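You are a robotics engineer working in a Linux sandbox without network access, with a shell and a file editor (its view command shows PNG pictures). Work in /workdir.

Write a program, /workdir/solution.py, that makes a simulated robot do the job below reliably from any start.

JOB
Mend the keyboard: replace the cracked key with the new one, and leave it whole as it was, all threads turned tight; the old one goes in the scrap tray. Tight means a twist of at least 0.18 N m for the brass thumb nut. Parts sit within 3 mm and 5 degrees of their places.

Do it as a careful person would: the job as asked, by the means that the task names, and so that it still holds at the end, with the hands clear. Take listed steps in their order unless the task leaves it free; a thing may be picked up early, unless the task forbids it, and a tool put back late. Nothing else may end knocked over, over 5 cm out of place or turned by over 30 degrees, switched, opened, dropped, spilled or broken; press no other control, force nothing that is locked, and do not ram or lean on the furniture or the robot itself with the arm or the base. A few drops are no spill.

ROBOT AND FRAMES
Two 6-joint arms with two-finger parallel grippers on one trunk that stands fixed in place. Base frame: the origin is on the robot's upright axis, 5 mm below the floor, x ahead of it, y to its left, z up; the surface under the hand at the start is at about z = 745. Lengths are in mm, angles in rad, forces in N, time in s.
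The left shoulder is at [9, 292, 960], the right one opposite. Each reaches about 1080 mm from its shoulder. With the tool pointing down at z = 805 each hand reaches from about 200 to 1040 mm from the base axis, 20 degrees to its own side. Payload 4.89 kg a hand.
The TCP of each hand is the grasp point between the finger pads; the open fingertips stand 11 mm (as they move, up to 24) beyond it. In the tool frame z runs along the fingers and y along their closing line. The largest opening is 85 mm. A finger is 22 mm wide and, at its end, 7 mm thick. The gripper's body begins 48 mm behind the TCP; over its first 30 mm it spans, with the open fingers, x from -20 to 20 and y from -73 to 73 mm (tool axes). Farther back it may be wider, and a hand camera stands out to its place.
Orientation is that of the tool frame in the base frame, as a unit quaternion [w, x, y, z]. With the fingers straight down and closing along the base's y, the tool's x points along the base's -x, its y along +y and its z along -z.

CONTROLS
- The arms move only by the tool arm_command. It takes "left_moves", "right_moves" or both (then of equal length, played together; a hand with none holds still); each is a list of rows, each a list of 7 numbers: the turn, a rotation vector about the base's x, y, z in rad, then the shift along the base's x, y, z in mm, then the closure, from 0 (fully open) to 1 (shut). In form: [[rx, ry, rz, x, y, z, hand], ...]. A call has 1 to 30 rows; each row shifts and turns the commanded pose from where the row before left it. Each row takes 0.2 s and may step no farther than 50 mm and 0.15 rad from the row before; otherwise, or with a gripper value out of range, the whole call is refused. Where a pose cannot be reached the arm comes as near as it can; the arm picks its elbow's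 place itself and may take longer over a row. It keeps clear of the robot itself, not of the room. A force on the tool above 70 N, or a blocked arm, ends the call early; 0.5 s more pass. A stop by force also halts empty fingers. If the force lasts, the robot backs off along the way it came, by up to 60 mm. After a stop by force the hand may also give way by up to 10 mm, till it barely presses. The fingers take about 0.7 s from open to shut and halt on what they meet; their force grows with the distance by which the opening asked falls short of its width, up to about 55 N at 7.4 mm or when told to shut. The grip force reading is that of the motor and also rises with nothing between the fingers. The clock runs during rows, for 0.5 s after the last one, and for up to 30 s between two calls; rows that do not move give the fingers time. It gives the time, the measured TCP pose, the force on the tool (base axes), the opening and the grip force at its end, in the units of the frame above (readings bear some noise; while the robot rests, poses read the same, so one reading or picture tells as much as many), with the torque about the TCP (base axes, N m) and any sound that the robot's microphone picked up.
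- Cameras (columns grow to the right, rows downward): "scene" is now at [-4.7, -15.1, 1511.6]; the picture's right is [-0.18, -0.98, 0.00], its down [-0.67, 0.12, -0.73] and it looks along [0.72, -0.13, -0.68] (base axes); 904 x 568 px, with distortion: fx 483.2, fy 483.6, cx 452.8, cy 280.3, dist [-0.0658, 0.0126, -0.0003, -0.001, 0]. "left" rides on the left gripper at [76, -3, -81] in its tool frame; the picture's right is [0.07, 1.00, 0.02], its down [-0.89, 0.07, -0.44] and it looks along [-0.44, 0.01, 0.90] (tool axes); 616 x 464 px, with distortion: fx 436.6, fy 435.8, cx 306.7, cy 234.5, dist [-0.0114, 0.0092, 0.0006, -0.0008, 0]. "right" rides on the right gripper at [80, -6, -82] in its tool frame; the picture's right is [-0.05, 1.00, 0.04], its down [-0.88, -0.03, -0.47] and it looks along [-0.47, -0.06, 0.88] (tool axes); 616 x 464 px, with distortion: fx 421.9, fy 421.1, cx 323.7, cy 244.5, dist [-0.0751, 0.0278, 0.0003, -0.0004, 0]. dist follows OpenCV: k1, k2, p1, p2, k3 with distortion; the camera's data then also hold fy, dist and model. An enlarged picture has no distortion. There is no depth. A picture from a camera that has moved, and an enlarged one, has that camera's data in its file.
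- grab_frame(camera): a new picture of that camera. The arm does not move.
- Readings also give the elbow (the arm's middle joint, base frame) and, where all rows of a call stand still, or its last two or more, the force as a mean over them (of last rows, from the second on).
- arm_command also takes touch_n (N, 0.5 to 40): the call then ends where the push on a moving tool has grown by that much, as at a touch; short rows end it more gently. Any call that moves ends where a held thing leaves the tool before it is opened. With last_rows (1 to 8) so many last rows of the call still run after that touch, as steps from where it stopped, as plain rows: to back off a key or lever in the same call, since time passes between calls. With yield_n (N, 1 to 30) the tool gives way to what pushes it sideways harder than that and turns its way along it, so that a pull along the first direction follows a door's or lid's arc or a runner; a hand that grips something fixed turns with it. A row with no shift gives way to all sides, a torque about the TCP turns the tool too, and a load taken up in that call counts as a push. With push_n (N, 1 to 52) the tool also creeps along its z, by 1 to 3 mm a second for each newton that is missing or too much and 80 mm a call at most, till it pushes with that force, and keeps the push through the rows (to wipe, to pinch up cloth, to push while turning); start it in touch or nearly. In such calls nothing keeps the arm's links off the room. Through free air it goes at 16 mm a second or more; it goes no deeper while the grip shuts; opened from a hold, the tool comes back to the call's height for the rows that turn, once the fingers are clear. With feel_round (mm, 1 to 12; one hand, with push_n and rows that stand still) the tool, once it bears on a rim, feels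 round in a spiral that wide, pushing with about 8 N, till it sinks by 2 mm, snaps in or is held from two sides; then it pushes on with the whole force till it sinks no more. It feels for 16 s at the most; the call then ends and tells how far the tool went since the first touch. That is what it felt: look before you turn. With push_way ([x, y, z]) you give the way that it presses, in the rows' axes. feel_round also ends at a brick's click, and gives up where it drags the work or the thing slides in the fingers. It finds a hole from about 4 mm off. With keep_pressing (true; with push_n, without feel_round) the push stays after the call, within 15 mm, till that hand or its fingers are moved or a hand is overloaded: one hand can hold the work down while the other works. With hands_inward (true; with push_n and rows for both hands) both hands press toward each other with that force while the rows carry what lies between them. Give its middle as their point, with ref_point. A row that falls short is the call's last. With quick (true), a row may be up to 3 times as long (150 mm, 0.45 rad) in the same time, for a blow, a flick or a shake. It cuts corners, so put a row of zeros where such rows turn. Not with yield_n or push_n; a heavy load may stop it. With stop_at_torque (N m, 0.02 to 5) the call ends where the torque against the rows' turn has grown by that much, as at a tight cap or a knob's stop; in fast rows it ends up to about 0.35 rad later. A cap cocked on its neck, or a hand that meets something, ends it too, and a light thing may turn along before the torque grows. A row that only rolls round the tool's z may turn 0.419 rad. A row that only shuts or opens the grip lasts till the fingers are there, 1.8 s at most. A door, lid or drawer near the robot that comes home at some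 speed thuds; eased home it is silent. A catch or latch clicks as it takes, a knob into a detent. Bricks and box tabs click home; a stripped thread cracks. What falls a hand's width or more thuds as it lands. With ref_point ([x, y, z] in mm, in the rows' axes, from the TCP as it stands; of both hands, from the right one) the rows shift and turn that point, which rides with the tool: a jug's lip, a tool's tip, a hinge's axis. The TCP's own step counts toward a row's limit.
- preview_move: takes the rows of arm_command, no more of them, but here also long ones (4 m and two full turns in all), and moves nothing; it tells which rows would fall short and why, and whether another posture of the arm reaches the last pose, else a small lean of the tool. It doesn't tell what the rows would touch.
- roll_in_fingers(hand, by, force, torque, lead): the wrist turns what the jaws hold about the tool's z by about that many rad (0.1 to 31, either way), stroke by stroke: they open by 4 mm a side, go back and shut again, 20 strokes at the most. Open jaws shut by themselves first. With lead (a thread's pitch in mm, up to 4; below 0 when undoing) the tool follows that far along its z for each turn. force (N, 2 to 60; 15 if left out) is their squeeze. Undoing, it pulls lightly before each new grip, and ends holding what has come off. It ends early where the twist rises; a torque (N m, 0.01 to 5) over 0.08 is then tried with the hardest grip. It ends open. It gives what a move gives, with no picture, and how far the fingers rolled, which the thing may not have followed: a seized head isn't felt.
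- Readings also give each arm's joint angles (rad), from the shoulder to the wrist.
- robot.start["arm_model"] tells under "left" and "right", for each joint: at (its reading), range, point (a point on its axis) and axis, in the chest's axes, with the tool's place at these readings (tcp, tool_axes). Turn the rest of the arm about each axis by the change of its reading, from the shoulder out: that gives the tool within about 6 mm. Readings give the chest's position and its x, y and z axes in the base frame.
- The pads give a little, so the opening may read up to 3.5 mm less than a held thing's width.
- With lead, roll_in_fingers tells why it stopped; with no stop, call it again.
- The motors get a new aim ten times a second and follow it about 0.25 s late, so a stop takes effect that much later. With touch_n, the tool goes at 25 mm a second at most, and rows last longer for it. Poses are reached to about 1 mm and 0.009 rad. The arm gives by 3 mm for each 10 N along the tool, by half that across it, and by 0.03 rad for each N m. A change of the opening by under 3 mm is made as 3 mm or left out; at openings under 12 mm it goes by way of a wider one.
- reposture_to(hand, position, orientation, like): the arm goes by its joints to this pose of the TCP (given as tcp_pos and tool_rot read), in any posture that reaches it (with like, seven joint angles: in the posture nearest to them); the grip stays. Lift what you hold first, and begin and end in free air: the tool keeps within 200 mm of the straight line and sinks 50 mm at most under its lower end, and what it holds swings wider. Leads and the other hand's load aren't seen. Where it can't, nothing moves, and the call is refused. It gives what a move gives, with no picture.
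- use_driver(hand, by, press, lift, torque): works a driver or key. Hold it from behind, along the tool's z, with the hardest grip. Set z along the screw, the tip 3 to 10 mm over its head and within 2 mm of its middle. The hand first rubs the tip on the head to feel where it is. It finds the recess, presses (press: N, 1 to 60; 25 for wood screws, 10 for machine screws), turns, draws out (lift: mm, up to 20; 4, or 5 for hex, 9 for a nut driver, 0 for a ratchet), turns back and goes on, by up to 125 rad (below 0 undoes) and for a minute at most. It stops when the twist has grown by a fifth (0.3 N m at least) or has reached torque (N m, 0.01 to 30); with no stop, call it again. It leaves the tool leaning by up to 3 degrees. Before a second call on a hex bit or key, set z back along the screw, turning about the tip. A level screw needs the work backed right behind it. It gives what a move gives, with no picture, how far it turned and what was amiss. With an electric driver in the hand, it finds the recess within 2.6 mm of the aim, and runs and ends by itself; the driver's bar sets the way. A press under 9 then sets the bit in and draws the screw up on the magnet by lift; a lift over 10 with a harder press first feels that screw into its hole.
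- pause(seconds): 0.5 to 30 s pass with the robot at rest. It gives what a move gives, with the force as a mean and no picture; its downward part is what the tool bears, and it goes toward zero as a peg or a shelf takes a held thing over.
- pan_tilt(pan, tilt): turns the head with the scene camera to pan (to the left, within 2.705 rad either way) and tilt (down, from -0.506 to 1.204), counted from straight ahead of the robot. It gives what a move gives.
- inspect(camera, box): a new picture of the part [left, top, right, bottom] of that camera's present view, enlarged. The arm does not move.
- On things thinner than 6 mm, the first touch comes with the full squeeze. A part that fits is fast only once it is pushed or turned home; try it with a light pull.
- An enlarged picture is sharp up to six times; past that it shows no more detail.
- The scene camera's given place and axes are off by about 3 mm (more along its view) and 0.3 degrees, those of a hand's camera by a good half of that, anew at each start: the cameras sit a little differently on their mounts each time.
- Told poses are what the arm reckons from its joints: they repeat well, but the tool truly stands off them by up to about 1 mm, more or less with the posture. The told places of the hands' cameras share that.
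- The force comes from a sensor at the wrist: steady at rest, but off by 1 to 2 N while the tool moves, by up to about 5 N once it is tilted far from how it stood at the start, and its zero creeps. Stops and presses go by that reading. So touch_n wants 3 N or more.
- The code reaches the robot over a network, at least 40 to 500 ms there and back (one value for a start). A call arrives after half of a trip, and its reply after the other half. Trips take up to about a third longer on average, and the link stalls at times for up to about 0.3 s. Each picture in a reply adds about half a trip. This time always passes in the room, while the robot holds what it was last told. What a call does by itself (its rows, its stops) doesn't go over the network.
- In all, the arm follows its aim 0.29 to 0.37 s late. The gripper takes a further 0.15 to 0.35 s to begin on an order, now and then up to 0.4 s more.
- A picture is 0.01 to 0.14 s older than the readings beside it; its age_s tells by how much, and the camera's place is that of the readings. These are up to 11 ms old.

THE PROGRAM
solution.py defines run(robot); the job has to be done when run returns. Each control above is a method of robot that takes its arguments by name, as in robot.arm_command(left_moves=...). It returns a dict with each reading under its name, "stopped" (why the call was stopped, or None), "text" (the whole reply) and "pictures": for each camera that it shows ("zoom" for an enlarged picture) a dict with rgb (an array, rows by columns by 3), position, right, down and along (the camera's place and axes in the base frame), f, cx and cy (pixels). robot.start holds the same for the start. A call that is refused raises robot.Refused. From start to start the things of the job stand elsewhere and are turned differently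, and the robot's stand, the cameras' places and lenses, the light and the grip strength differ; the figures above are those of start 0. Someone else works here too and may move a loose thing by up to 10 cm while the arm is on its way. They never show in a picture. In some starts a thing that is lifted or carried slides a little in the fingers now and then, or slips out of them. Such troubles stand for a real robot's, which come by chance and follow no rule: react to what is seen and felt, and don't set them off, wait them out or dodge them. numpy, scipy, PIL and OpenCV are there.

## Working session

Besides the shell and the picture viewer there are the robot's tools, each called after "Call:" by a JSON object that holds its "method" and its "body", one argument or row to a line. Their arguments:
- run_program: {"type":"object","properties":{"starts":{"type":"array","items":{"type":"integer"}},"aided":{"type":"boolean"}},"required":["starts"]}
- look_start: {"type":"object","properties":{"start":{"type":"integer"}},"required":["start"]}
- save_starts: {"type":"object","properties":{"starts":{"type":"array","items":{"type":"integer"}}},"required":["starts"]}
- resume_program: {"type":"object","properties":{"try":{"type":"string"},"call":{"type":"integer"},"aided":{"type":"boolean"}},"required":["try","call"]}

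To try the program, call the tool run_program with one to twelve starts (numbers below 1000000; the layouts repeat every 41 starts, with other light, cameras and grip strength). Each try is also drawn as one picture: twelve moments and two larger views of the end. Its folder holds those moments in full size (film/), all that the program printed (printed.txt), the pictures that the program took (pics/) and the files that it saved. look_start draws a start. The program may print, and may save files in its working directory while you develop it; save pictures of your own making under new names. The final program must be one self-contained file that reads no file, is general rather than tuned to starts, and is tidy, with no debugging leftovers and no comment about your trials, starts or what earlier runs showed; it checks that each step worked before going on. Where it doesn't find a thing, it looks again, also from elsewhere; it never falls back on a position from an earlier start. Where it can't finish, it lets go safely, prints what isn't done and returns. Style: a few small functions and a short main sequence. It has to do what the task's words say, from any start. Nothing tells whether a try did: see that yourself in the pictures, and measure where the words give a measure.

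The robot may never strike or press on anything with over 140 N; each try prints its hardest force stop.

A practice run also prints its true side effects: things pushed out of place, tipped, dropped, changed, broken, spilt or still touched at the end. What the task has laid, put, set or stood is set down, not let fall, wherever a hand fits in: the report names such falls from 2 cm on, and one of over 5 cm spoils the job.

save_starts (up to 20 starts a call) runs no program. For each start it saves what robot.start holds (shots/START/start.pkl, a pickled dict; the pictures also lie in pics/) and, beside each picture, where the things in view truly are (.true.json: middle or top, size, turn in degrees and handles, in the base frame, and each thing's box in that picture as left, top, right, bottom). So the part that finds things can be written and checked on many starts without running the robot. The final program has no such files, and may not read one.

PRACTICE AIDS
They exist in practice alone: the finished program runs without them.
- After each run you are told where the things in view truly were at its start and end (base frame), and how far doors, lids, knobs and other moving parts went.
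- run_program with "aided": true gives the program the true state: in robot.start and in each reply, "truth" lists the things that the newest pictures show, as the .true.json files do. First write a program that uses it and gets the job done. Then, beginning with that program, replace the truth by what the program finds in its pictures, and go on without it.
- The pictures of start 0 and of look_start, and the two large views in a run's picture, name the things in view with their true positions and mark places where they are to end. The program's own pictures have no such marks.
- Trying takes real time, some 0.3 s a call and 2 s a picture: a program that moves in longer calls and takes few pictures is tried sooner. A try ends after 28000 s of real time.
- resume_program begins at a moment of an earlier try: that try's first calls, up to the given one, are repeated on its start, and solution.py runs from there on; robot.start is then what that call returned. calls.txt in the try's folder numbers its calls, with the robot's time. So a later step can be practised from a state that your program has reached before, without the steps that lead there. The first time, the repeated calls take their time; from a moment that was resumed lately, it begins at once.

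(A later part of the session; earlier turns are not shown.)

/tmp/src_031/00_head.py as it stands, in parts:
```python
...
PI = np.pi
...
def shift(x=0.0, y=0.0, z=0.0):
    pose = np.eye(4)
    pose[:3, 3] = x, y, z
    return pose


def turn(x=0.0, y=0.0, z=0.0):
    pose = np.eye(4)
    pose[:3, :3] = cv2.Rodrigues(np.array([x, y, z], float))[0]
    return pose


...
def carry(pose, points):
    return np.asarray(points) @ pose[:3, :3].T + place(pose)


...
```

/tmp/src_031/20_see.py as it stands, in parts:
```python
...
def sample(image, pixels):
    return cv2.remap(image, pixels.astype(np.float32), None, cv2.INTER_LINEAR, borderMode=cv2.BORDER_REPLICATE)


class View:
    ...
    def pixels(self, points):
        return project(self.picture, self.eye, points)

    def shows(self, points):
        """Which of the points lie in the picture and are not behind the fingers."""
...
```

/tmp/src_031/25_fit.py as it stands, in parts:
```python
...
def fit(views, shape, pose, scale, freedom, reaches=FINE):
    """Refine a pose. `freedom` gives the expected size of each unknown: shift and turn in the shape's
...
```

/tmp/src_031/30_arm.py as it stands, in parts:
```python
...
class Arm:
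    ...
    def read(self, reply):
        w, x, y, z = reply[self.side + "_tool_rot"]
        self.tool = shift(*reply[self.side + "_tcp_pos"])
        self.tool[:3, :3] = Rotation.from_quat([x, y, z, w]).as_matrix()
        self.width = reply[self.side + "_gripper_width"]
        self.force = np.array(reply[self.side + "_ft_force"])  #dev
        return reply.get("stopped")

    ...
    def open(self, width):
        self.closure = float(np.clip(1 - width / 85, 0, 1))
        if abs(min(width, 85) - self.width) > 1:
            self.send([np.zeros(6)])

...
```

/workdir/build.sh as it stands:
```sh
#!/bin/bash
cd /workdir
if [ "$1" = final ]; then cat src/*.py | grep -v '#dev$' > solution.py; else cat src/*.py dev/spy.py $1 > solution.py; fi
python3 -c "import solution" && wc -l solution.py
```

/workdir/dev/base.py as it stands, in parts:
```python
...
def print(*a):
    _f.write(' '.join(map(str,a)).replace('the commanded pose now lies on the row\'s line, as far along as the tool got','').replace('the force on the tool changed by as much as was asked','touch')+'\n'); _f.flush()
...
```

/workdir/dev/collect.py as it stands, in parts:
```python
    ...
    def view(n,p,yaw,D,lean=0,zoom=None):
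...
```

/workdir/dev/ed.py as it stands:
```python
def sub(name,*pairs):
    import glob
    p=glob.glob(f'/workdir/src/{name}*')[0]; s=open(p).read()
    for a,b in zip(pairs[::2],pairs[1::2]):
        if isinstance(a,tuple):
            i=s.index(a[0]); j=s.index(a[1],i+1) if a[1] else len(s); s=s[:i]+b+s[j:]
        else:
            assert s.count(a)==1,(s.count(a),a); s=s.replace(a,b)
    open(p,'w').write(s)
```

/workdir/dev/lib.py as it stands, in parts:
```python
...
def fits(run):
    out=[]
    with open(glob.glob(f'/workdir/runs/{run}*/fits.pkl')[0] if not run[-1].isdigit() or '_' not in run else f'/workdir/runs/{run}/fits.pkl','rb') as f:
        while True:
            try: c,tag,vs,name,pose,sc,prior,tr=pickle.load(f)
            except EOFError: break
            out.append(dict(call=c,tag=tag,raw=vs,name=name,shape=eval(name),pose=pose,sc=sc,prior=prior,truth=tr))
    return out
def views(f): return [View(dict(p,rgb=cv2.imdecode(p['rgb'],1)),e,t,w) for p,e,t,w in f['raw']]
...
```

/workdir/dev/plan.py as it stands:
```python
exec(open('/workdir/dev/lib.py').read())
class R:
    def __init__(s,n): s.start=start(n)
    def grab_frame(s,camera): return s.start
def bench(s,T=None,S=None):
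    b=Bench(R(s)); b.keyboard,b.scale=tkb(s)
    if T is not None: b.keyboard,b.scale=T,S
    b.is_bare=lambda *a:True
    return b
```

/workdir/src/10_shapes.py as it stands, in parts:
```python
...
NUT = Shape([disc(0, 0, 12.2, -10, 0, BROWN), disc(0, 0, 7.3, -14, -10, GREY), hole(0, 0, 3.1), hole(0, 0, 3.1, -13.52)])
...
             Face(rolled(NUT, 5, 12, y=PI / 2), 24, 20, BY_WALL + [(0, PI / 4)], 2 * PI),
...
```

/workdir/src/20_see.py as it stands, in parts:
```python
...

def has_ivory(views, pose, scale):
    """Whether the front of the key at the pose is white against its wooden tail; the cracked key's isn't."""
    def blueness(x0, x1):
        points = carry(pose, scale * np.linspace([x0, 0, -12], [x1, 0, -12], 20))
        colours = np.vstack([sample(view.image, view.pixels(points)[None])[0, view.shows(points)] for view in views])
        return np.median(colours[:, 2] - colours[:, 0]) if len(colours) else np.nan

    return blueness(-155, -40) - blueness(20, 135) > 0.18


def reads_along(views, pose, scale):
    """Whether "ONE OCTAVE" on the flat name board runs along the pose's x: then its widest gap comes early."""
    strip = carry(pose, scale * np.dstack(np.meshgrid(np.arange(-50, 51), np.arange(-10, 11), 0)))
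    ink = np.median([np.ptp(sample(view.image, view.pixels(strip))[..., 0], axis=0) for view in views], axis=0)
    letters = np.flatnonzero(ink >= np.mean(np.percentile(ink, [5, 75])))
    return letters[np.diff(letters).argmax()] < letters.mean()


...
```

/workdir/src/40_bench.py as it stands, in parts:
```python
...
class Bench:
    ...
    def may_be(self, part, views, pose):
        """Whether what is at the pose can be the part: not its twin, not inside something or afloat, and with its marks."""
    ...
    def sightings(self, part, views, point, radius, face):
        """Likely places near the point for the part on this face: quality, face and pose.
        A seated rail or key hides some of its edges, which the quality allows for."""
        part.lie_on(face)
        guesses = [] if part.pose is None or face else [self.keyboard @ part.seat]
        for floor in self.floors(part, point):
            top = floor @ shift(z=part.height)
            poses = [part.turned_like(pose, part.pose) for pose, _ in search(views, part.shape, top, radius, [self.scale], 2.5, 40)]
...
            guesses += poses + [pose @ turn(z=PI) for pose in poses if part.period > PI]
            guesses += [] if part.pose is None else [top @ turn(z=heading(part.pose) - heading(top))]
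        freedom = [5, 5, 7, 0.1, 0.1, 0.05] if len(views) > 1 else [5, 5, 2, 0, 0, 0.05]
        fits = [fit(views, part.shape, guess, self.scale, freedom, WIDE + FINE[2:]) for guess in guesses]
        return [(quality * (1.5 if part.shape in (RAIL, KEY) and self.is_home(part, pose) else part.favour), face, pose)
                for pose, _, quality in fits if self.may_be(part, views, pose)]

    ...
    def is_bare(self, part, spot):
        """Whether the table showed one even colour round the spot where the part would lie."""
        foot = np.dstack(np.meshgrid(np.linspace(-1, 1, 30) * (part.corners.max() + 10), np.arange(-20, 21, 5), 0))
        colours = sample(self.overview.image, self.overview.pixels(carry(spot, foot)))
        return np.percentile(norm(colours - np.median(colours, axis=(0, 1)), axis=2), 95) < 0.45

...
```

```bash
cd /workdir && cat > /tmp/t12.py <<'E'
exec(open('/workdir/dev/lib.py').read())
def feat(vs,shape,pose,sc):
    pts=carry(pose,sc*(0.6*shape.points+0.4*shape.corners.mean(0)))
    c=np.vstack([sample(v.image,v.pixels(pts)[None])[0,v.shows(pts)] for v in vs])
    return np.median(c[:,0]-c[:,1]),np.median(c[:,1]-c[:,2]),*np.percentile(c@[-2,3,-1],[50,70])
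for d in sorted(glob.glob('runs/0[23][28901]*')):
    T,F=[],[]
    if not glob.glob(d+'/fits.pkl'): continue
    for f in fits(d[5:]):
        if 'NUT' in f['name'] and f['tag']=='spot' and len(f['raw'])>1:
            vs=views(f); q=fit(vs,f['shape'],f['pose'],f['sc'],[1,1,1],(1,))[2]
            (T if q>.4 else F).append(feat(vs,f['shape'],f['pose'],f['sc']))
            if d.endswith('031_start55') and f['call']==125: T.append(feat(vs,NUT_FACES[1].shape,shift(608,105,803.5)@turn(z=PI),f['sc']))
    if T or F: print(d[5:],'T',' '.join('%.2f'%t[3] for t in T),'| F',' '.join('%.2f'%t for t in sorted([t[3] for t in F])[::-1][:14]))
E
OMP_NUM_THREADS=1 python3 /tmp/t12.py
```

```text
022_start12 T 0.04 | F 
028_start15 T 0.16 0.25 | F 
028_start18 T 0.15 0.12 | F 
028_start19 T -0.19 -0.15 | F 
029_start41 T 0.17 | F 
029_start42 T 0.32 0.31 | F 
029_start44 T  | F 0.61 0.60 0.32 0.12 0.06 0.02 -0.03 -0.04 -0.08 -0.09 -0.10 -0.10 -0.15
029_start46 T 0.09 0.11 | F 
030_start50 T 0.32 0.40 0.45 | F 
030_start52 T  | F -0.04 -0.04 -0.08 -0.09 -0.10 -0.10 -0.11 -0.11 -0.13 -0.16 -0.16 -0.17 -0.17 -0.17
030_start53 T 0.05 | F 
030_start57 T -0.07 0.05 | F 
031_start51 T 0.22 0.22 | F 
031_start53 T 0.07 0.13 | F 
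031_start55 T 0.41 0.40 | F 0.60 0.48 0.16 0.12 0.12 0.11 0.10 0.10 0.10 0.09 0.09 0.08 0.07 0.06
031_start57 T -0.03 0.04 | F -0.02 -0.02 -0.04 -0.04 -0.05 -0.06 -0.07 -0.07 -0.08 -0.09 -0.09 -0.10 -0.10 -0.10
031_start58 T 0.31 0.26 | F 
```

```bash
cd /workdir && python3 - <<'E'
exec(open('dev/ed.py').read())
sub('40','''            poses = [pose for pose in poses if self.may_be(part, views, pose)][:12 if part.kind is NUT else 4]
            guesses += poses + [pose @ turn(z=PI) for pose in poses if part.period > PI]
''','''            poses = [pose for pose in poses if self.may_be(part, views, pose)]
            if part.kind is NUT:
                poses[2:] = sorted(poses[2:], key=lambda pose: -yellowness(views, pose))
            guesses += poses[:4] + [pose @ turn(z=PI) for pose in poses[:4] if part.period > PI]
''')
sub('20',('def has_ivory(','def reads_along'),'''def colours(views, points):
    return np.vstack([sample(view.image, view.pixels(points)[None])[0, view.shows(points)] for view in views])


def has_ivory(views, pose, scale):
    """Whether the front of the key at the pose is white against its wooden tail; the cracked key's isn't."""
    front, tail = (colours(views, carry(pose, scale * np.linspace([x0, 0, -12], [x1, 0, -12], 20))) @ [-1, 0, 1]
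                   for x0, x1 in ((-155, -40), (20, 135)))
    return min(len(front), len(tail)) > 0 and np.median(front) - np.median(tail) > 0.18


def yellowness(views, pose):
    """How much the thing at the pose has the colour of brass."""
    points = carry(pose, list(product((-4, 0, 4), (-8, -4, 0, 4, 8), [-6])))
    return np.median([0, *colours(views, points) @ [-2, 3, -1]])


''')
sub('40','''        colours = sample(self.overview.image, self.overview.pixels(carry(spot, foot)))
        return np.percentile(norm(colours - np.median(colours, axis=(0, 1)), axis=2), 95) < 0.45''',
'''        patch = sample(self.overview.image, self.overview.pixels(carry(spot, foot)))
        return np.percentile(norm(patch - np.median(patch, axis=(0, 1)), axis=2), 95) < 0.45''')
E
export OMP_NUM_THREADS=1; time (python3 dev/respot.py 031_start55:125 029_start44:109 031_start55:76 030_start57:74 030_start50:75 031_start58:91 031_start53:233 031_start51:262 028_start18:109 031_start58:202 > /tmp/o1 & python3 dev/respot.py 031_start57:{74,89,96,103,116,168,187,196,216} 029_start49:131 029_start42:192 > /tmp/o2; wait); cat /tmp/o1 /tmp/o2 | cut -c1-130
```

```text
031_start55 125 thumb nut face 1 [ 72. -25.  16.] 2.02 | 0.22 0.26 0.25 ERR [-3.03 -4.2   3.72] tilt 90
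029_start44 109 thumb nut face 1 [-113.  117.  -38.] 1.51 | 0.18 0.30 0.20 ERR [-0.45 -0.59  0.16] tilt 90
031_start55 76 thumb nut face 0 [-99.   1.  24.] 0.00 | 0.60 0.35 0.38 ERR [-0.59 -0.32 -0.25] tilt 0
030_start57 74 thumb nut face 2 [-137.    4.  -52.] 2.64 | 0.36 0.27 0.41 ERR [-1.11  0.21  1.15] tilt 180
030_start50 75 thumb nut face 2 [-190.   -6.  -55.] 2.05 | 0.49 0.30 0.63 ERR [ 0.24  0.22 -0.38] tilt 180
031_start58 91 thumb nut face 2 [-178.  -89.  -48.] 0.83 | 0.45 0.32 0.59 ERR [ 0.48  0.33 -1.04] tilt 180
031_start53 233 thumb nut face 0 [-94.   1.  24.] 0.01 | 0.54 0.28 0.33 ERR [-0.03  0.3   0.76] tilt 0
031_start51 262 thumb nut face 0 [-59. -65.  10.] 0.00 | 0.56 0.30 0.22 ERR [0.2  0.34 0.73] tilt 0
028_start18 109 thumb nut face 0 [101.   1.  25.] -3.13 | 0.69 0.28 0.57 ERR [ 0.4  -0.3  -0.69] tilt 0
031_start58 202 thumb nut face 0 [-123.  -20.  -44.] 0.01 | 0.53 0.31 0.41 ERR [55.79 69.07 -1.02] tilt 180
031_start57 74 thumb nut face 1 [-13.  86. -38.] -1.58 | 0.26 0.29 0.22 ERR [-89.19  95.66 -56.12] tilt 0
031_start57 89 thumb nut face 1 [ 99. -83.  42.] 1.59 | 0.28 0.32 0.27 ERR [-86.26   6.88  15.03] tilt 0
031_start57 96 thumb nut face 1 [-18. -42.  13.] 3.11 | 0.26 0.31 0.22 ERR [-90.76  39.26  -0.48] tilt 0
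031_start57 103 thumb nut face 1 [-139.  -79.  -50.] 0.05 | 0.24 0.32 0.22 ERR [-50.88 -76.54 -68.14] tilt 0
031_start57 116 thumb nut face 2 [ 90. -61.  10.] 2.74 | 0.28 0.12 0.30 ERR [-10.01  63.19  -3.7 ] tilt 0
031_start57 168 thumb nut face 0 [ 89. -60.  14.] 0.02 | 0.31 0.21 0.27 ERR [-17.25 -60.64  -1.7 ] tilt 0
031_start57 187 thumb nut face 0 [-18. -73.  17.] 0.01 | 0.26 0.24 0.21 ERR [ 87.47 -74.01 -11.43] tilt 0
031_start57 196 thumb nut face 1 [-139.  -78.  -49.] 0.03 | 0.22 0.34 0.21 ERR [-51.23 -75.94 -67.38] tilt 0
031_start57 216 thumb nut face 1 [133. -68. -31.] -0.02 | 0.27 0.32 0.27 ERR [ 14.41 -67.23 -64.69] tilt 0
029_start49 131 cracked key face 0 [ -7. -59.  29.] 1.55 | 0.58 0.21 0.19 no truth
029_start42 192 new key face 0 [63. 10. 23.] -2.92 | 0.60 0.25 0.27 ERR [-0.26 -0.07 -0.16] tilt 2
real	1m39.115s
user	2m31.886s
sys	0m5.213s
```

```bash
cd /workdir && ./build.sh final && wc -l solution.py && sed -n 1,420p solution.py
```

```text
1090 solution.py
1090 solution.py
"""Replace the cracked D key of the one-octave keyboard.

The name board, the thumb nuts and the stop rail come off and wait on the table, the
cracked key goes to the scrap tray, the new key onto its pins, and all goes back on.
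Things are found by matching the edges of simple solid models to the pictures.
Poses are 4 x 4 matrices in the base frame; lengths are in mm, angles in rad.
"""
from collections import namedtuple
from contextlib import suppress
from functools import cache
from itertools import product

import cv2
import numpy as np
from numpy.linalg import inv, norm
from scipy.ndimage import maximum_filter1d
from scipy.spatial.transform import Rotation

PI = np.pi
UP = np.array([0.0, 0.0, 1.0])


class Trouble(Exception):
    """A step did not work."""


# ---------------------------------------------------------------- poses

def shift(x=0.0, y=0.0, z=0.0):
    pose = np.eye(4)
    pose[:3, 3] = x, y, z
    return pose


def turn(x=0.0, y=0.0, z=0.0):
    pose = np.eye(4)
    pose[:3, :3] = cv2.Rodrigues(np.array([x, y, z], float))[0]
    return pose


def scaled(pose, scale):
    return shift(*(scale - 1) * place(pose)) @ pose


def place(pose):
    return pose[:3, 3]


def heading(pose):
    return np.arctan2(pose[1, 0], pose[0, 0])


def carry(pose, points):
    return np.asarray(points) @ pose[:3, :3].T + place(pose)


def step_between(a, b):
    """The turn and the shift, in base axes, that lead from pose a to pose b."""
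    return np.r_[Rotation.from_matrix(b[:3, :3] @ a[:3, :3].T).as_rotvec(), place(b) - place(a)]


def unit(vectors):
    return vectors / (norm(vectors, axis=-1, keepdims=True) + 1e-12)


def wrap(angle):
    return (angle + PI) % (2 * PI) - PI


DOWN = turn(y=PI)


# ---------------------------------------------------------------- shapes

BLACK, CASE, BROWN, GREY, WOOD, WHITE = -2.0, -1.5, -0.2, 0.0, 0.4, 1.5   # rough lightness


def box(x0, x1, y0, y1, z0, z1, tone):
    return np.array([[x0, y0], [x1, y0], [x1, y1], [x0, y1]], float), z0, z1, tone


def bar(x, half, y0, y1, z0, z1, tone):
    return box(x - half, x + half, y0, y1, z0, z1, tone)


def disc(x, y, radius, z0, z1, tone):
    angles = np.arange(20) * PI / 10
    return np.c_[x + radius * np.cos(angles), y + radius * np.sin(angles)], z0, z1, tone


def hole(x, y, radius, z=0):
    return disc(x, y, radius, z - 0.5, z + 0.02, BLACK)


class Shape:
    """A union of upright convex prisms (outline, foot, top, tone), turned by `roll`, with points along its edges."""

    def __init__(self, prisms, spacing=4, roll=np.eye(4)):
        self.prisms, self.roll, self.solids, rows = prisms, roll, [], []
        for outline, z0, z1, tone in prisms:
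            foot, top = (carry(roll, np.insert(outline, 2, z, axis=1)) for z in (z0, z1))
            sides, axis = np.roll(foot, -1, axis=0) - foot, roll[:3, 2]
            normals = np.vstack([unit(np.cross(sides, axis)), axis, -axis])
            self.solids.append((normals, (np.vstack([foot, top]) @ normals.T).max(0), tone))
            for corner, side in zip([*foot, *top, *foot], [*sides, *sides, *top - foot]):
                count = 0 if norm(side[:2]) < 0.6 else 1 if norm(side) < 4 else int(np.ceil(8 * norm(side) ** 0.5 / spacing))
                rows += [[*corner + side * (k + 1) / (count + 1), *unit(side)] for k in range(count)]
        self.points, self.tangents = np.hsplit(np.array(rows), 2)
        self.corners = np.array(list(product(*zip(self.points.min(0), self.points.max(0)))))

    def cast(self, eye, points, up=UP):
        """For rays from the eye through the points: the first hit (1 at the point) and its lightness."""
        rays = points - eye
        depth, light = np.full(len(rays), np.inf), np.full(len(rays), np.nan)
        for normals, offsets, tone in self.solids:
            slope = normals @ rays.T + 1e-9
            crossing = (offsets - normals @ eye)[:, None] / slope
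            entries = np.where(slope < 0, crossing, 0)
            entry = entries.max(0)
            hit = (entry < np.where(slope > 0, crossing, np.inf).min(0)) & (entry < depth)
            depth[hit] = entry[hit]
            light[hit] = tone + 0.3 * ((normals @ up)[entries.argmax(0)[hit]] - 1)
        return depth, light

    def touches(self, points, margin):
        near = points[np.all((points > self.corners[0] - margin) & (points < self.corners[-1] + margin), axis=1)]
        return len(near) and any(np.all(near @ normals.T < offsets + margin, axis=1).any() for normals, offsets, _ in self.solids)


def moved(shape, pose):
    return [(carry(pose, np.c_[outline, 0 * outline[:, 0]])[:, :2], z0 + pose[2, 3], z1 + pose[2, 3], tone)
            for outline, z0, z1, tone in shape.prisms]


def rolled(shape, before, after, **angle):
    """The shape turned over about a point that lies so far below its top, before and after."""
    return Shape(shape.prisms, roll=shift(z=-after) @ turn(**angle) @ shift(z=before))


def fingertip(width):
    """How far the fingertips stand beyond the TCP at this opening."""
    return np.sqrt(57 ** 2 - (width / 2 - 5) ** 2) - 32.6


@cache
def fingers(width):
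    tip, half = fingertip(width), width / 2
    links = [(12, half - 0.5, half + 8, 0, 40), (14, half, half + 20, 33, 46), (20, half - 2, half + 33, 45, 68),
             (20, 0, half / 2 + 48, 68, 90), (38, 0, 68, 90, 130)]
    return Shape([box(-x, x, *sorted([side * y0, side * y1]), tip - back, tip - front, BLACK)
                  for (x, y0, y1, front, back), side in product(links, (-1, 1))], spacing=12)


# Points that fill the room taken by the wrist and the hand's camera, in the tool's frame.
WRIST = np.array(list(product(np.linspace(-65, 100, 12), np.linspace(-40, 40, 6), np.linspace(-200, -80, 7))))

# Parts at their nominal size: x runs along the part, the origin is on its top.
KEY = Shape([box(-112, 140.2, -6.4, 6.4, -30, -12, WOOD), box(-112, -34, -6.4, 6.4, -13.5, -11.9, WHITE),
             box(-159.8, -112, -11.1, 11.1, -30, -12, WOOD), box(-159.8, -112, -11.1, 11.1, -13.5, -11.9, WHITE),
             box(-13.8, 13.8, -6.4, 6.4, -12, 0, BROWN), hole(0, 0, 2.8)])
RAIL = Shape([box(-112.5, 112.5, -12, 12, -12, 0, BROWN), hole(-99.6, 0, 3.7), hole(99.6, 0, 3.7)])
BOARD = Shape([box(-106.5, 106.5, -4, 4, -45, 0, BLACK)])
NUT = Shape([disc(0, 0, 12.2, -10, 0, BROWN), disc(0, 0, 7.3, -14, -10, GREY), hole(0, 0, 3.1), hole(0, 0, 3.1, -13.52)])
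TRAY = Shape([box(-168, 168, -43, 43, -25, 0, GREY)])

# The ways a part can lie, upright first: its width between the fingers, how deep they go,
# their holds (x and pitch), the turn after which it looks the same, and the weight of a match with it.
Face = namedtuple("Face", "shape width depth holds period favour", defaults=[1])
ROUND = 0.01
MIDDLE = [(0, pitch) for pitch in np.linspace(-0.45, 0.45, 7)]
OFF_MIDDLE = [(x, 0) for x in (-80, -40, 40, 80)]
BY_WALL = [(0, 0), (-4, -0.2), (4, 0.2)]
PAST_PINS = [(np.copysign(min(14.5, 22 - 40 * abs(pitch)), pitch + 0.01), pitch) for _, pitch in MIDDLE]
KEY_SIDES = [Face(rolled(KEY, 21, 6.4, x=angle), 18, 12, OFF_MIDDLE, 2 * PI) for angle in (-PI / 2, PI / 2)]
OLD_KEY_FACES = [Face(KEY, 12.8, 11, PAST_PINS, 2 * PI), *KEY_SIDES]
NEW_KEY_FACES = [Face(KEY, 12.8, 13, MIDDLE, 2 * PI), *KEY_SIDES]
BOARD_FACES = [Face(BOARD, 8, 26, MIDDLE, PI),
               *(Face(rolled(BOARD, 22.5, 4, x=angle), 45, 7, OFF_MIDDLE, PI) for angle in (-PI / 2, PI / 2))]
NUT_FACES = [Face(NUT, 24, 12, BY_WALL, ROUND, favour=0.85),
             Face(rolled(NUT, 5, 12, y=PI / 2), 24, 20, BY_WALL + [(0, PI / 4)], 2 * PI),
             Face(rolled(NUT, 5, 5, y=PI), 24, 9, BY_WALL + [(-5, PI / 4)], ROUND)]
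RAIL_FACES = [Face(RAIL, 24, 11, MIDDLE, PI), Face(rolled(RAIL, 6, 12, x=PI / 2), 12, 16, OFF_MIDDLE, PI)]
TRAY_FACES = [Face(TRAY, 0, 0, [], PI)]

# The keyboard's frame: x from C to B, y to the back, the origin in the middle of the stop rail.
KEY_SEAT = shift(-46.9, -65.7, 0) @ turn(z=PI / 2)
RAIL_SEAT = shift(0, 0, 6)
BOARD_SEAT = shift(0, -93.5, 39)
NUT_SEATS = shift(-99.6, 0, 20), shift(99.6, 0, 20)
TABLE_LEVEL = -59.8
NATURALS = -75.05, -46.9, -18.85, -5.15, 21.6, 48.35, 75.05
SHARPS = -60.8, -32.7, 8.35, 35.05, 61.7
CHEEKS = Shape([bar(x, 15, -230, 81.3, -50, -6, CASE) for x in (-98.25, 98.25)]
               + [bar(x, 13.4, -105, -81.5, -6, 15, CASE) for x in (-99.1, 99.1)])
BODY = Shape(CHEEKS.prisms
             + [disc(x, 0, 3, -6, 19.5, GREY) for x in (-99.6, 99.6)]
             + [bar(23.45 * k, 11.1, -225.5, -177.5, -30, -12, WHITE) for k in range(-3, 4)]
             + [bar(x, 6.3, -177.5, -99.5, -30, -12, WHITE) for x in NATURALS]
             + [bar(0, 83, -225, 74, -50, -15, CASE), bar(0, 81.4, -99.5, 74.5, -30, -12, WOOD)]
             + [bar(x, 4.7, -174, -101.8, -15, 0, BLACK) for x in SHARPS]
             + [bar(x, 6.3, -79.5, -51.9, -12, 0, BROWN) for x in NATURALS]
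             + [hole(x, -65.7, 2.8) for x in NATURALS], spacing=6)
KEYBOARD = Shape(BODY.prisms + moved(RAIL, RAIL_SEAT) + moved(BOARD, BOARD_SEAT)
                 + [moved(NUT, seat)[0] for seat in NUT_SEATS], spacing=6)


# ---------------------------------------------------------------- seeing

def camera_pose(picture):
    pose = shift(*picture["position"])
    pose[:3, :3] = np.transpose([picture["right"], picture["down"], picture["along"]])
    return pose


def project(picture, eye, points):
    local = carry(inv(eye), points)
    return local[..., :2] / np.maximum(local[..., 2:], 1) * picture["f"] + [picture["cx"], picture["cy"]]


def sample(image, pixels):
    return cv2.remap(image, pixels.astype(np.float32), None, cv2.INTER_LINEAR, borderMode=cv2.BORDER_REPLICATE)


class View:
    """An undistorted picture in log colour, with the poses of its camera and of the hand that bore it."""

    def __init__(self, picture, eye, tool=None, width=0):
        self.picture, self.eye, self.tool, self.width = picture, eye, tool, width
        self.image = np.log(cv2.GaussianBlur(picture["rgb"].astype(np.float32), (0, 0), 0.8) + 30)

    def pixels(self, points):
        return project(self.picture, self.eye, points)

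    def shows(self, points):
        """Which of the points lie in the picture and are not behind the fingers."""
        pixels = self.pixels(points)
        seen = np.all((pixels > 3) & (pixels < np.array(self.image.shape[1::-1]) - 4), axis=1)
        if self.tool is not None:
            back = inv(self.tool)
            seen &= fingers(round(self.width)).cast(place(back @ self.eye), carry(back, points))[0] > 1
        return seen


def colours(views, points):
    return np.vstack([sample(view.image, view.pixels(points)[None])[0, view.shows(points)] for view in views])


def has_ivory(views, pose, scale):
    """Whether the front of the key at the pose is white against its wooden tail; the cracked key's isn't."""
    front, tail = (colours(views, carry(pose, scale * np.linspace([x0, 0, -12], [x1, 0, -12], 20))) @ [-1, 0, 1]
                   for x0, x1 in ((-155, -40), (20, 135)))
    return min(len(front), len(tail)) > 0 and np.median(front) - np.median(tail) > 0.18


def yellowness(views, pose):
    """How much the thing at the pose has the colour of brass."""
    points = carry(pose, list(product((-4, 0, 4), (-8, -4, 0, 4, 8), [-6])))
    return np.median([0, *colours(views, points) @ [-2, 3, -1]])


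def reads_along(views, pose, scale):
    """Whether "ONE OCTAVE" on the flat name board runs along the pose's x: then its widest gap comes early."""
    strip = carry(pose, scale * np.dstack(np.meshgrid(np.arange(-50, 51), np.arange(-10, 11), 0)))
    ink = np.median([np.ptp(sample(view.image, view.pixels(strip))[..., 0], axis=0) for view in views], axis=0)
    letters = np.flatnonzero(ink >= np.mean(np.percentile(ink, [5, 75])))
    return letters[np.diff(letters).argmax()] < letters.mean()


class Camera:
    """The scene camera or a hand's; `error` is what its told pose is off by."""

    def __init__(self, robot, name, arm=None):
        self.robot, self.name, self.arm = robot, name, arm
        self.lens = robot.grab_frame(camera=name)["pictures"][name]
        self.error = np.eye(4)

    def look(self, points=None, arm=None):
        """A picture of the whole view, or one enlarged around the points, in which the arm may be."""
        size, arm = np.array(self.lens["rgb"].shape[1::-1]), self.arm or arm
        low, high = 0 * size, size
        if points is not None:
            pixels = np.clip(project(self.lens, camera_pose(self.lens), points), 0, size)
            half = size / 2 * np.clip(max((np.ptp(pixels, axis=0) + 30) / size), 0.2, 1)
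            middle = np.clip((pixels.min(0) + pixels.max(0)) / 2, half, size - half)
            low, high = middle - half, middle + half
        picture = self.robot.inspect(camera=self.name, box=[round(x) for x in (*low, *high)])["pictures"]["zoom"]
        return View(picture, camera_pose(picture) @ self.error, arm and arm.tool, arm and arm.width)


WIDE, FINE = (10, 8, 6, 4, 3), (6, 4, 2.5, 1.5, 1, 1)   # how far to look for edges, round by round


def edges(view, shape, pose, scale, framed=True):
    """The shape's edge points that the view shows: indices, base points, sideways steps and signs of contrast."""
    eye = carry(inv(pose), place(view.eye)) / scale
    rays = shape.points - eye
    length = norm(rays, axis=1)
    aside = unit(np.cross(rays, shape.tangents)) * length[:, None] / view.picture["f"]
    probes = np.vstack([shape.points + k * aside for k in (0, -1, 1)])
    (depth, _, _), (_, before, after) = (x.reshape(3, -1) for x in shape.cast(eye, probes, pose[2, :3]))
    contrast = np.nan_to_num(after) - np.nan_to_num(before)
    points = carry(pose, scale * shape.points)
    seen = (depth > 1 - 0.6 / length) & ((abs(contrast) > 0.1) | (np.isnan(before) != np.isnan(after)))
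    index = np.flatnonzero(seen & view.shows(points) if framed else seen)
    signs = np.sign(contrast) * (abs(contrast) > 0.95)
    return index, points[index], scale * aside[index] @ pose[:3, :3].T, signs[index]


def match(view, shape, pose, scale, reach):
    """The picture's edges within reach (mm) of the shape's: indices, pixels, normals, mm a pixel and strengths."""
    index, points, aside, signs = edges(view, shape, pose, scale)
    if not len(index):
        return index, np.zeros((0, 2)), np.zeros((0, 2)), np.zeros(0), np.zeros(0)
    pixels = view.pixels(points)
    along = unit(view.pixels(points + shape.tangents[index] @ pose[:3, :3].T) - pixels)
    normals = along[:, ::-1] * [-1, 1]
    normals *= np.sign(((view.pixels(points + aside) - pixels) * normals).sum(1))[:, None]
    grain = carry(inv(view.eye), points)[:, 2] / view.picture["f"]
    span = np.maximum(reach / grain, 2.0)
    steps = np.arange(-int(2 * span.max()) - 2, int(2 * span.max()) + 3) / 2
    line = pixels[:, None] + steps[:, None] * normals[:, None]
    profiles = np.array([sample(view.image, line + k * along[:, None]) for k in (-1, 0, 1)])
    slope, skew = np.mean(profiles[:, :, 2:] - profiles[:, :, :-2], axis=0), (profiles[2] - profiles[0])[:, 1:-1]
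    strength = norm(slope, axis=2) * (slope.sum(2) * signs[:, None] >= 0)
    peak = (strength[:, 1:-1] >= strength[:, :-2]) & (strength[:, 1:-1] > strength[:, 2:])
    peak &= (strength > norm(skew, axis=2))[:, 1:-1]
    merit = peak * np.sqrt(strength[:, 1:-1]) * np.maximum(1 - (steps[2:-2] / span[:, None]) ** 2, 0)
    best, rows = merit.argmax(1), np.arange(len(index))
    a, b, c = (strength[rows, best + k] for k in range(3))
    offset = steps[best + 2] + np.clip((c - a) / (4 * np.maximum(2 * b - a - c, 1e-6)), -0.25, 0.25)
    return index, pixels + offset[:, None] * normals, normals, grain, (merit.max(1) > 0) * b ** 2 / (b ** 2 + 0.04 ** 2)


def nudge(values):
    return shift(*values[:3]) @ turn(*values[3:6])


def fit(views, shape, pose, scale, freedom, reaches=FINE):
    """Refine a pose. `freedom` gives the expected size of each unknown: shift and turn in the shape's
    axes, then optionally its scale and the shift and turn of the camera (which corrects the views).
    Returns the pose, the scale and the share of the edges that agree with the pictures:
    of those along the shape or of those across it, whichever is less."""
    freedom = np.r_[freedom, np.zeros(13 - len(freedom))]
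    basis, total = np.diag(freedom)[freedom > 0], 0

    def misses(change):
        points = carry(pose @ nudge(change), scale * (1 + change[6]) * shape.points)
        return np.concatenate([((project(view.picture, view.eye @ nudge(change[7:]), points[index]) - pixels) * normals).sum(1)
                               for view, (index, pixels, normals, _, _) in zip(views, found)])

    for reach in reaches:
        found = [match(view, shape, pose, scale, reach) for view in views]
        grain, trust = (np.concatenate([x[k] for x in found]) for k in (3, 4))
        if len(trust) < 8:
            return pose, scale, 0.0
        start = left = misses(np.zeros(13))
        slopes = np.transpose([(misses(0.01 * row) - start) / 0.01 for row in basis])
        for slack in (1.0, 0.5, 0.25, 0.25):
            width = np.maximum(slack * reach / grain, 0.5)
            weighted = slopes.T * trust / (1 + (left / width) ** 2) ** 2
            step = -np.linalg.solve(weighted @ slopes + np.eye(len(basis)), weighted @ start + total)
            left = start + slopes @ step
        change, total = step @ basis, total + step
        pose, scale = pose @ nudge(change), scale * (1 + change[6])
        for view in views:
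            view.eye = view.eye @ nudge(change[7:])
    agreement = trust * np.exp(-(left / np.maximum(0.7 / grain, 1.0)) ** 2)
    along = shape.tangents[np.concatenate([x[0] for x in found]), 0] ** 2
    return pose, scale, min(agreement @ share / (share.sum() + 1) for share in (along, 1 - along))


def best_fit(views, shape, guesses, freedom, reaches=FINE):
    fits = [fit(views, shape, pose, scale, freedom, reaches) for pose, scale in guesses]
    return max(fits, key=lambda found: found[2], default=(np.eye(4), 1, 0))


def edge_maps(view, grid):
    """How clearly the picture grows lighter at the grid's points: in 16 directions, then in these or their opposites."""
    fine = cv2.resize(view.pixels(grid), None, fx=2, fy=2)
    image = cv2.GaussianBlur(sample(view.image, fine), (0, 0), 0.8)
    dy, dx = np.gradient(image, axis=(0, 1))
    slopes = [dx * np.cos(k * PI / 8) + dy * np.sin(k * PI / 8) for k in range(8)]
    sizes = [norm(slope, axis=2) for slope in slopes]
    clear = [np.maximum(sizes[k] - 1.5 * sizes[k - 4], 0) / (sizes[k] + 0.03) for k in range(8)]
    maps = [cv2.dilate(np.float32(clear[k] * (sign * slopes[k].sum(2) > 0)), np.ones((3, 3)))
            for sign, k in product((1, -1), range(8))]
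    maps = [cv2.resize(one, grid.shape[1::-1], interpolation=cv2.INTER_AREA) for one in maps]
    return np.array(maps + [np.maximum(maps[k], maps[k - 8]) for k in range(16)])


def search(views, shape, frame, radius, scales, grain, count=5):
    """The likeliest poses and scales of the shape in the frame's plane, within the radius of its origin."""
    above = View(dict(views[0].picture, rgb=np.zeros((1, 1, 3)), f=3000), shift(z=2000) @ DOWN)
    _, points, aside, signs = edges(above, shape, np.eye(4), 1, framed=False)
    chosen = np.flatnonzero(points[:, 2] > -13)
    points, aside, signs = (x[chosen[::1 + len(chosen) // 150]] for x in (points, aside, signs))
    extent = norm(points[:, :2], axis=1).max() * max(scales)
    half, margin = int(radius / grain), int(extent / grain) + 1
    axis = grain * np.arange(-half - margin, half + margin + 1)
    levels = 6 * np.round(points[:, 2] / 6)
    maps = {z: sum(edge_maps(view, carry(frame, np.dstack(np.meshgrid(axis, axis, z)))) for view in views) for z in set(levels)}
    best, found = np.zeros((2 * half + 1,) * 2, np.float32), np.zeros((2 * half + 1,) * 2 + (2,))
    for yaw, scale in product(np.arange(0, 2 * PI, min(2.5 * grain / extent, 0.2)), scales):
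        cells = np.round(carry(turn(z=yaw), scale * points)[:, :2] / grain).astype(int) + margin
        ways = np.round((np.arctan2(aside[:, 1], aside[:, 0]) + yaw) * 8 / PI + 8 * (signs < 0)).astype(int) % 16
        score = sum(maps[z][way][y:y + 2 * half + 1, x:x + 2 * half + 1]
                    for z, way, (x, y) in zip(levels, ways + 16 * (signs == 0), cells))
        found[score > best] = yaw, scale
        best = np.maximum(best, score)
    peaks = np.argwhere(best == cv2.dilate(best, np.ones((5, 5))))
    return [(frame @ shift(axis[x + margin], axis[y + margin]) @ turn(z=found[y, x, 0]), found[y, x, 1])
            for y, x in sorted(peaks, key=lambda peak: -best[tuple(peak)])[:count]]


# ---------------------------------------------------------------- arms

def lean_and_yaw(tool):
    """A tool's orientation as a lean away from straight down and a yaw about its own axis."""
    axis = np.cross(tool[:3, 2], UP)
    lean = unit(axis) * np.arccos(np.clip(-tool[2, 2], -1, 1))
```

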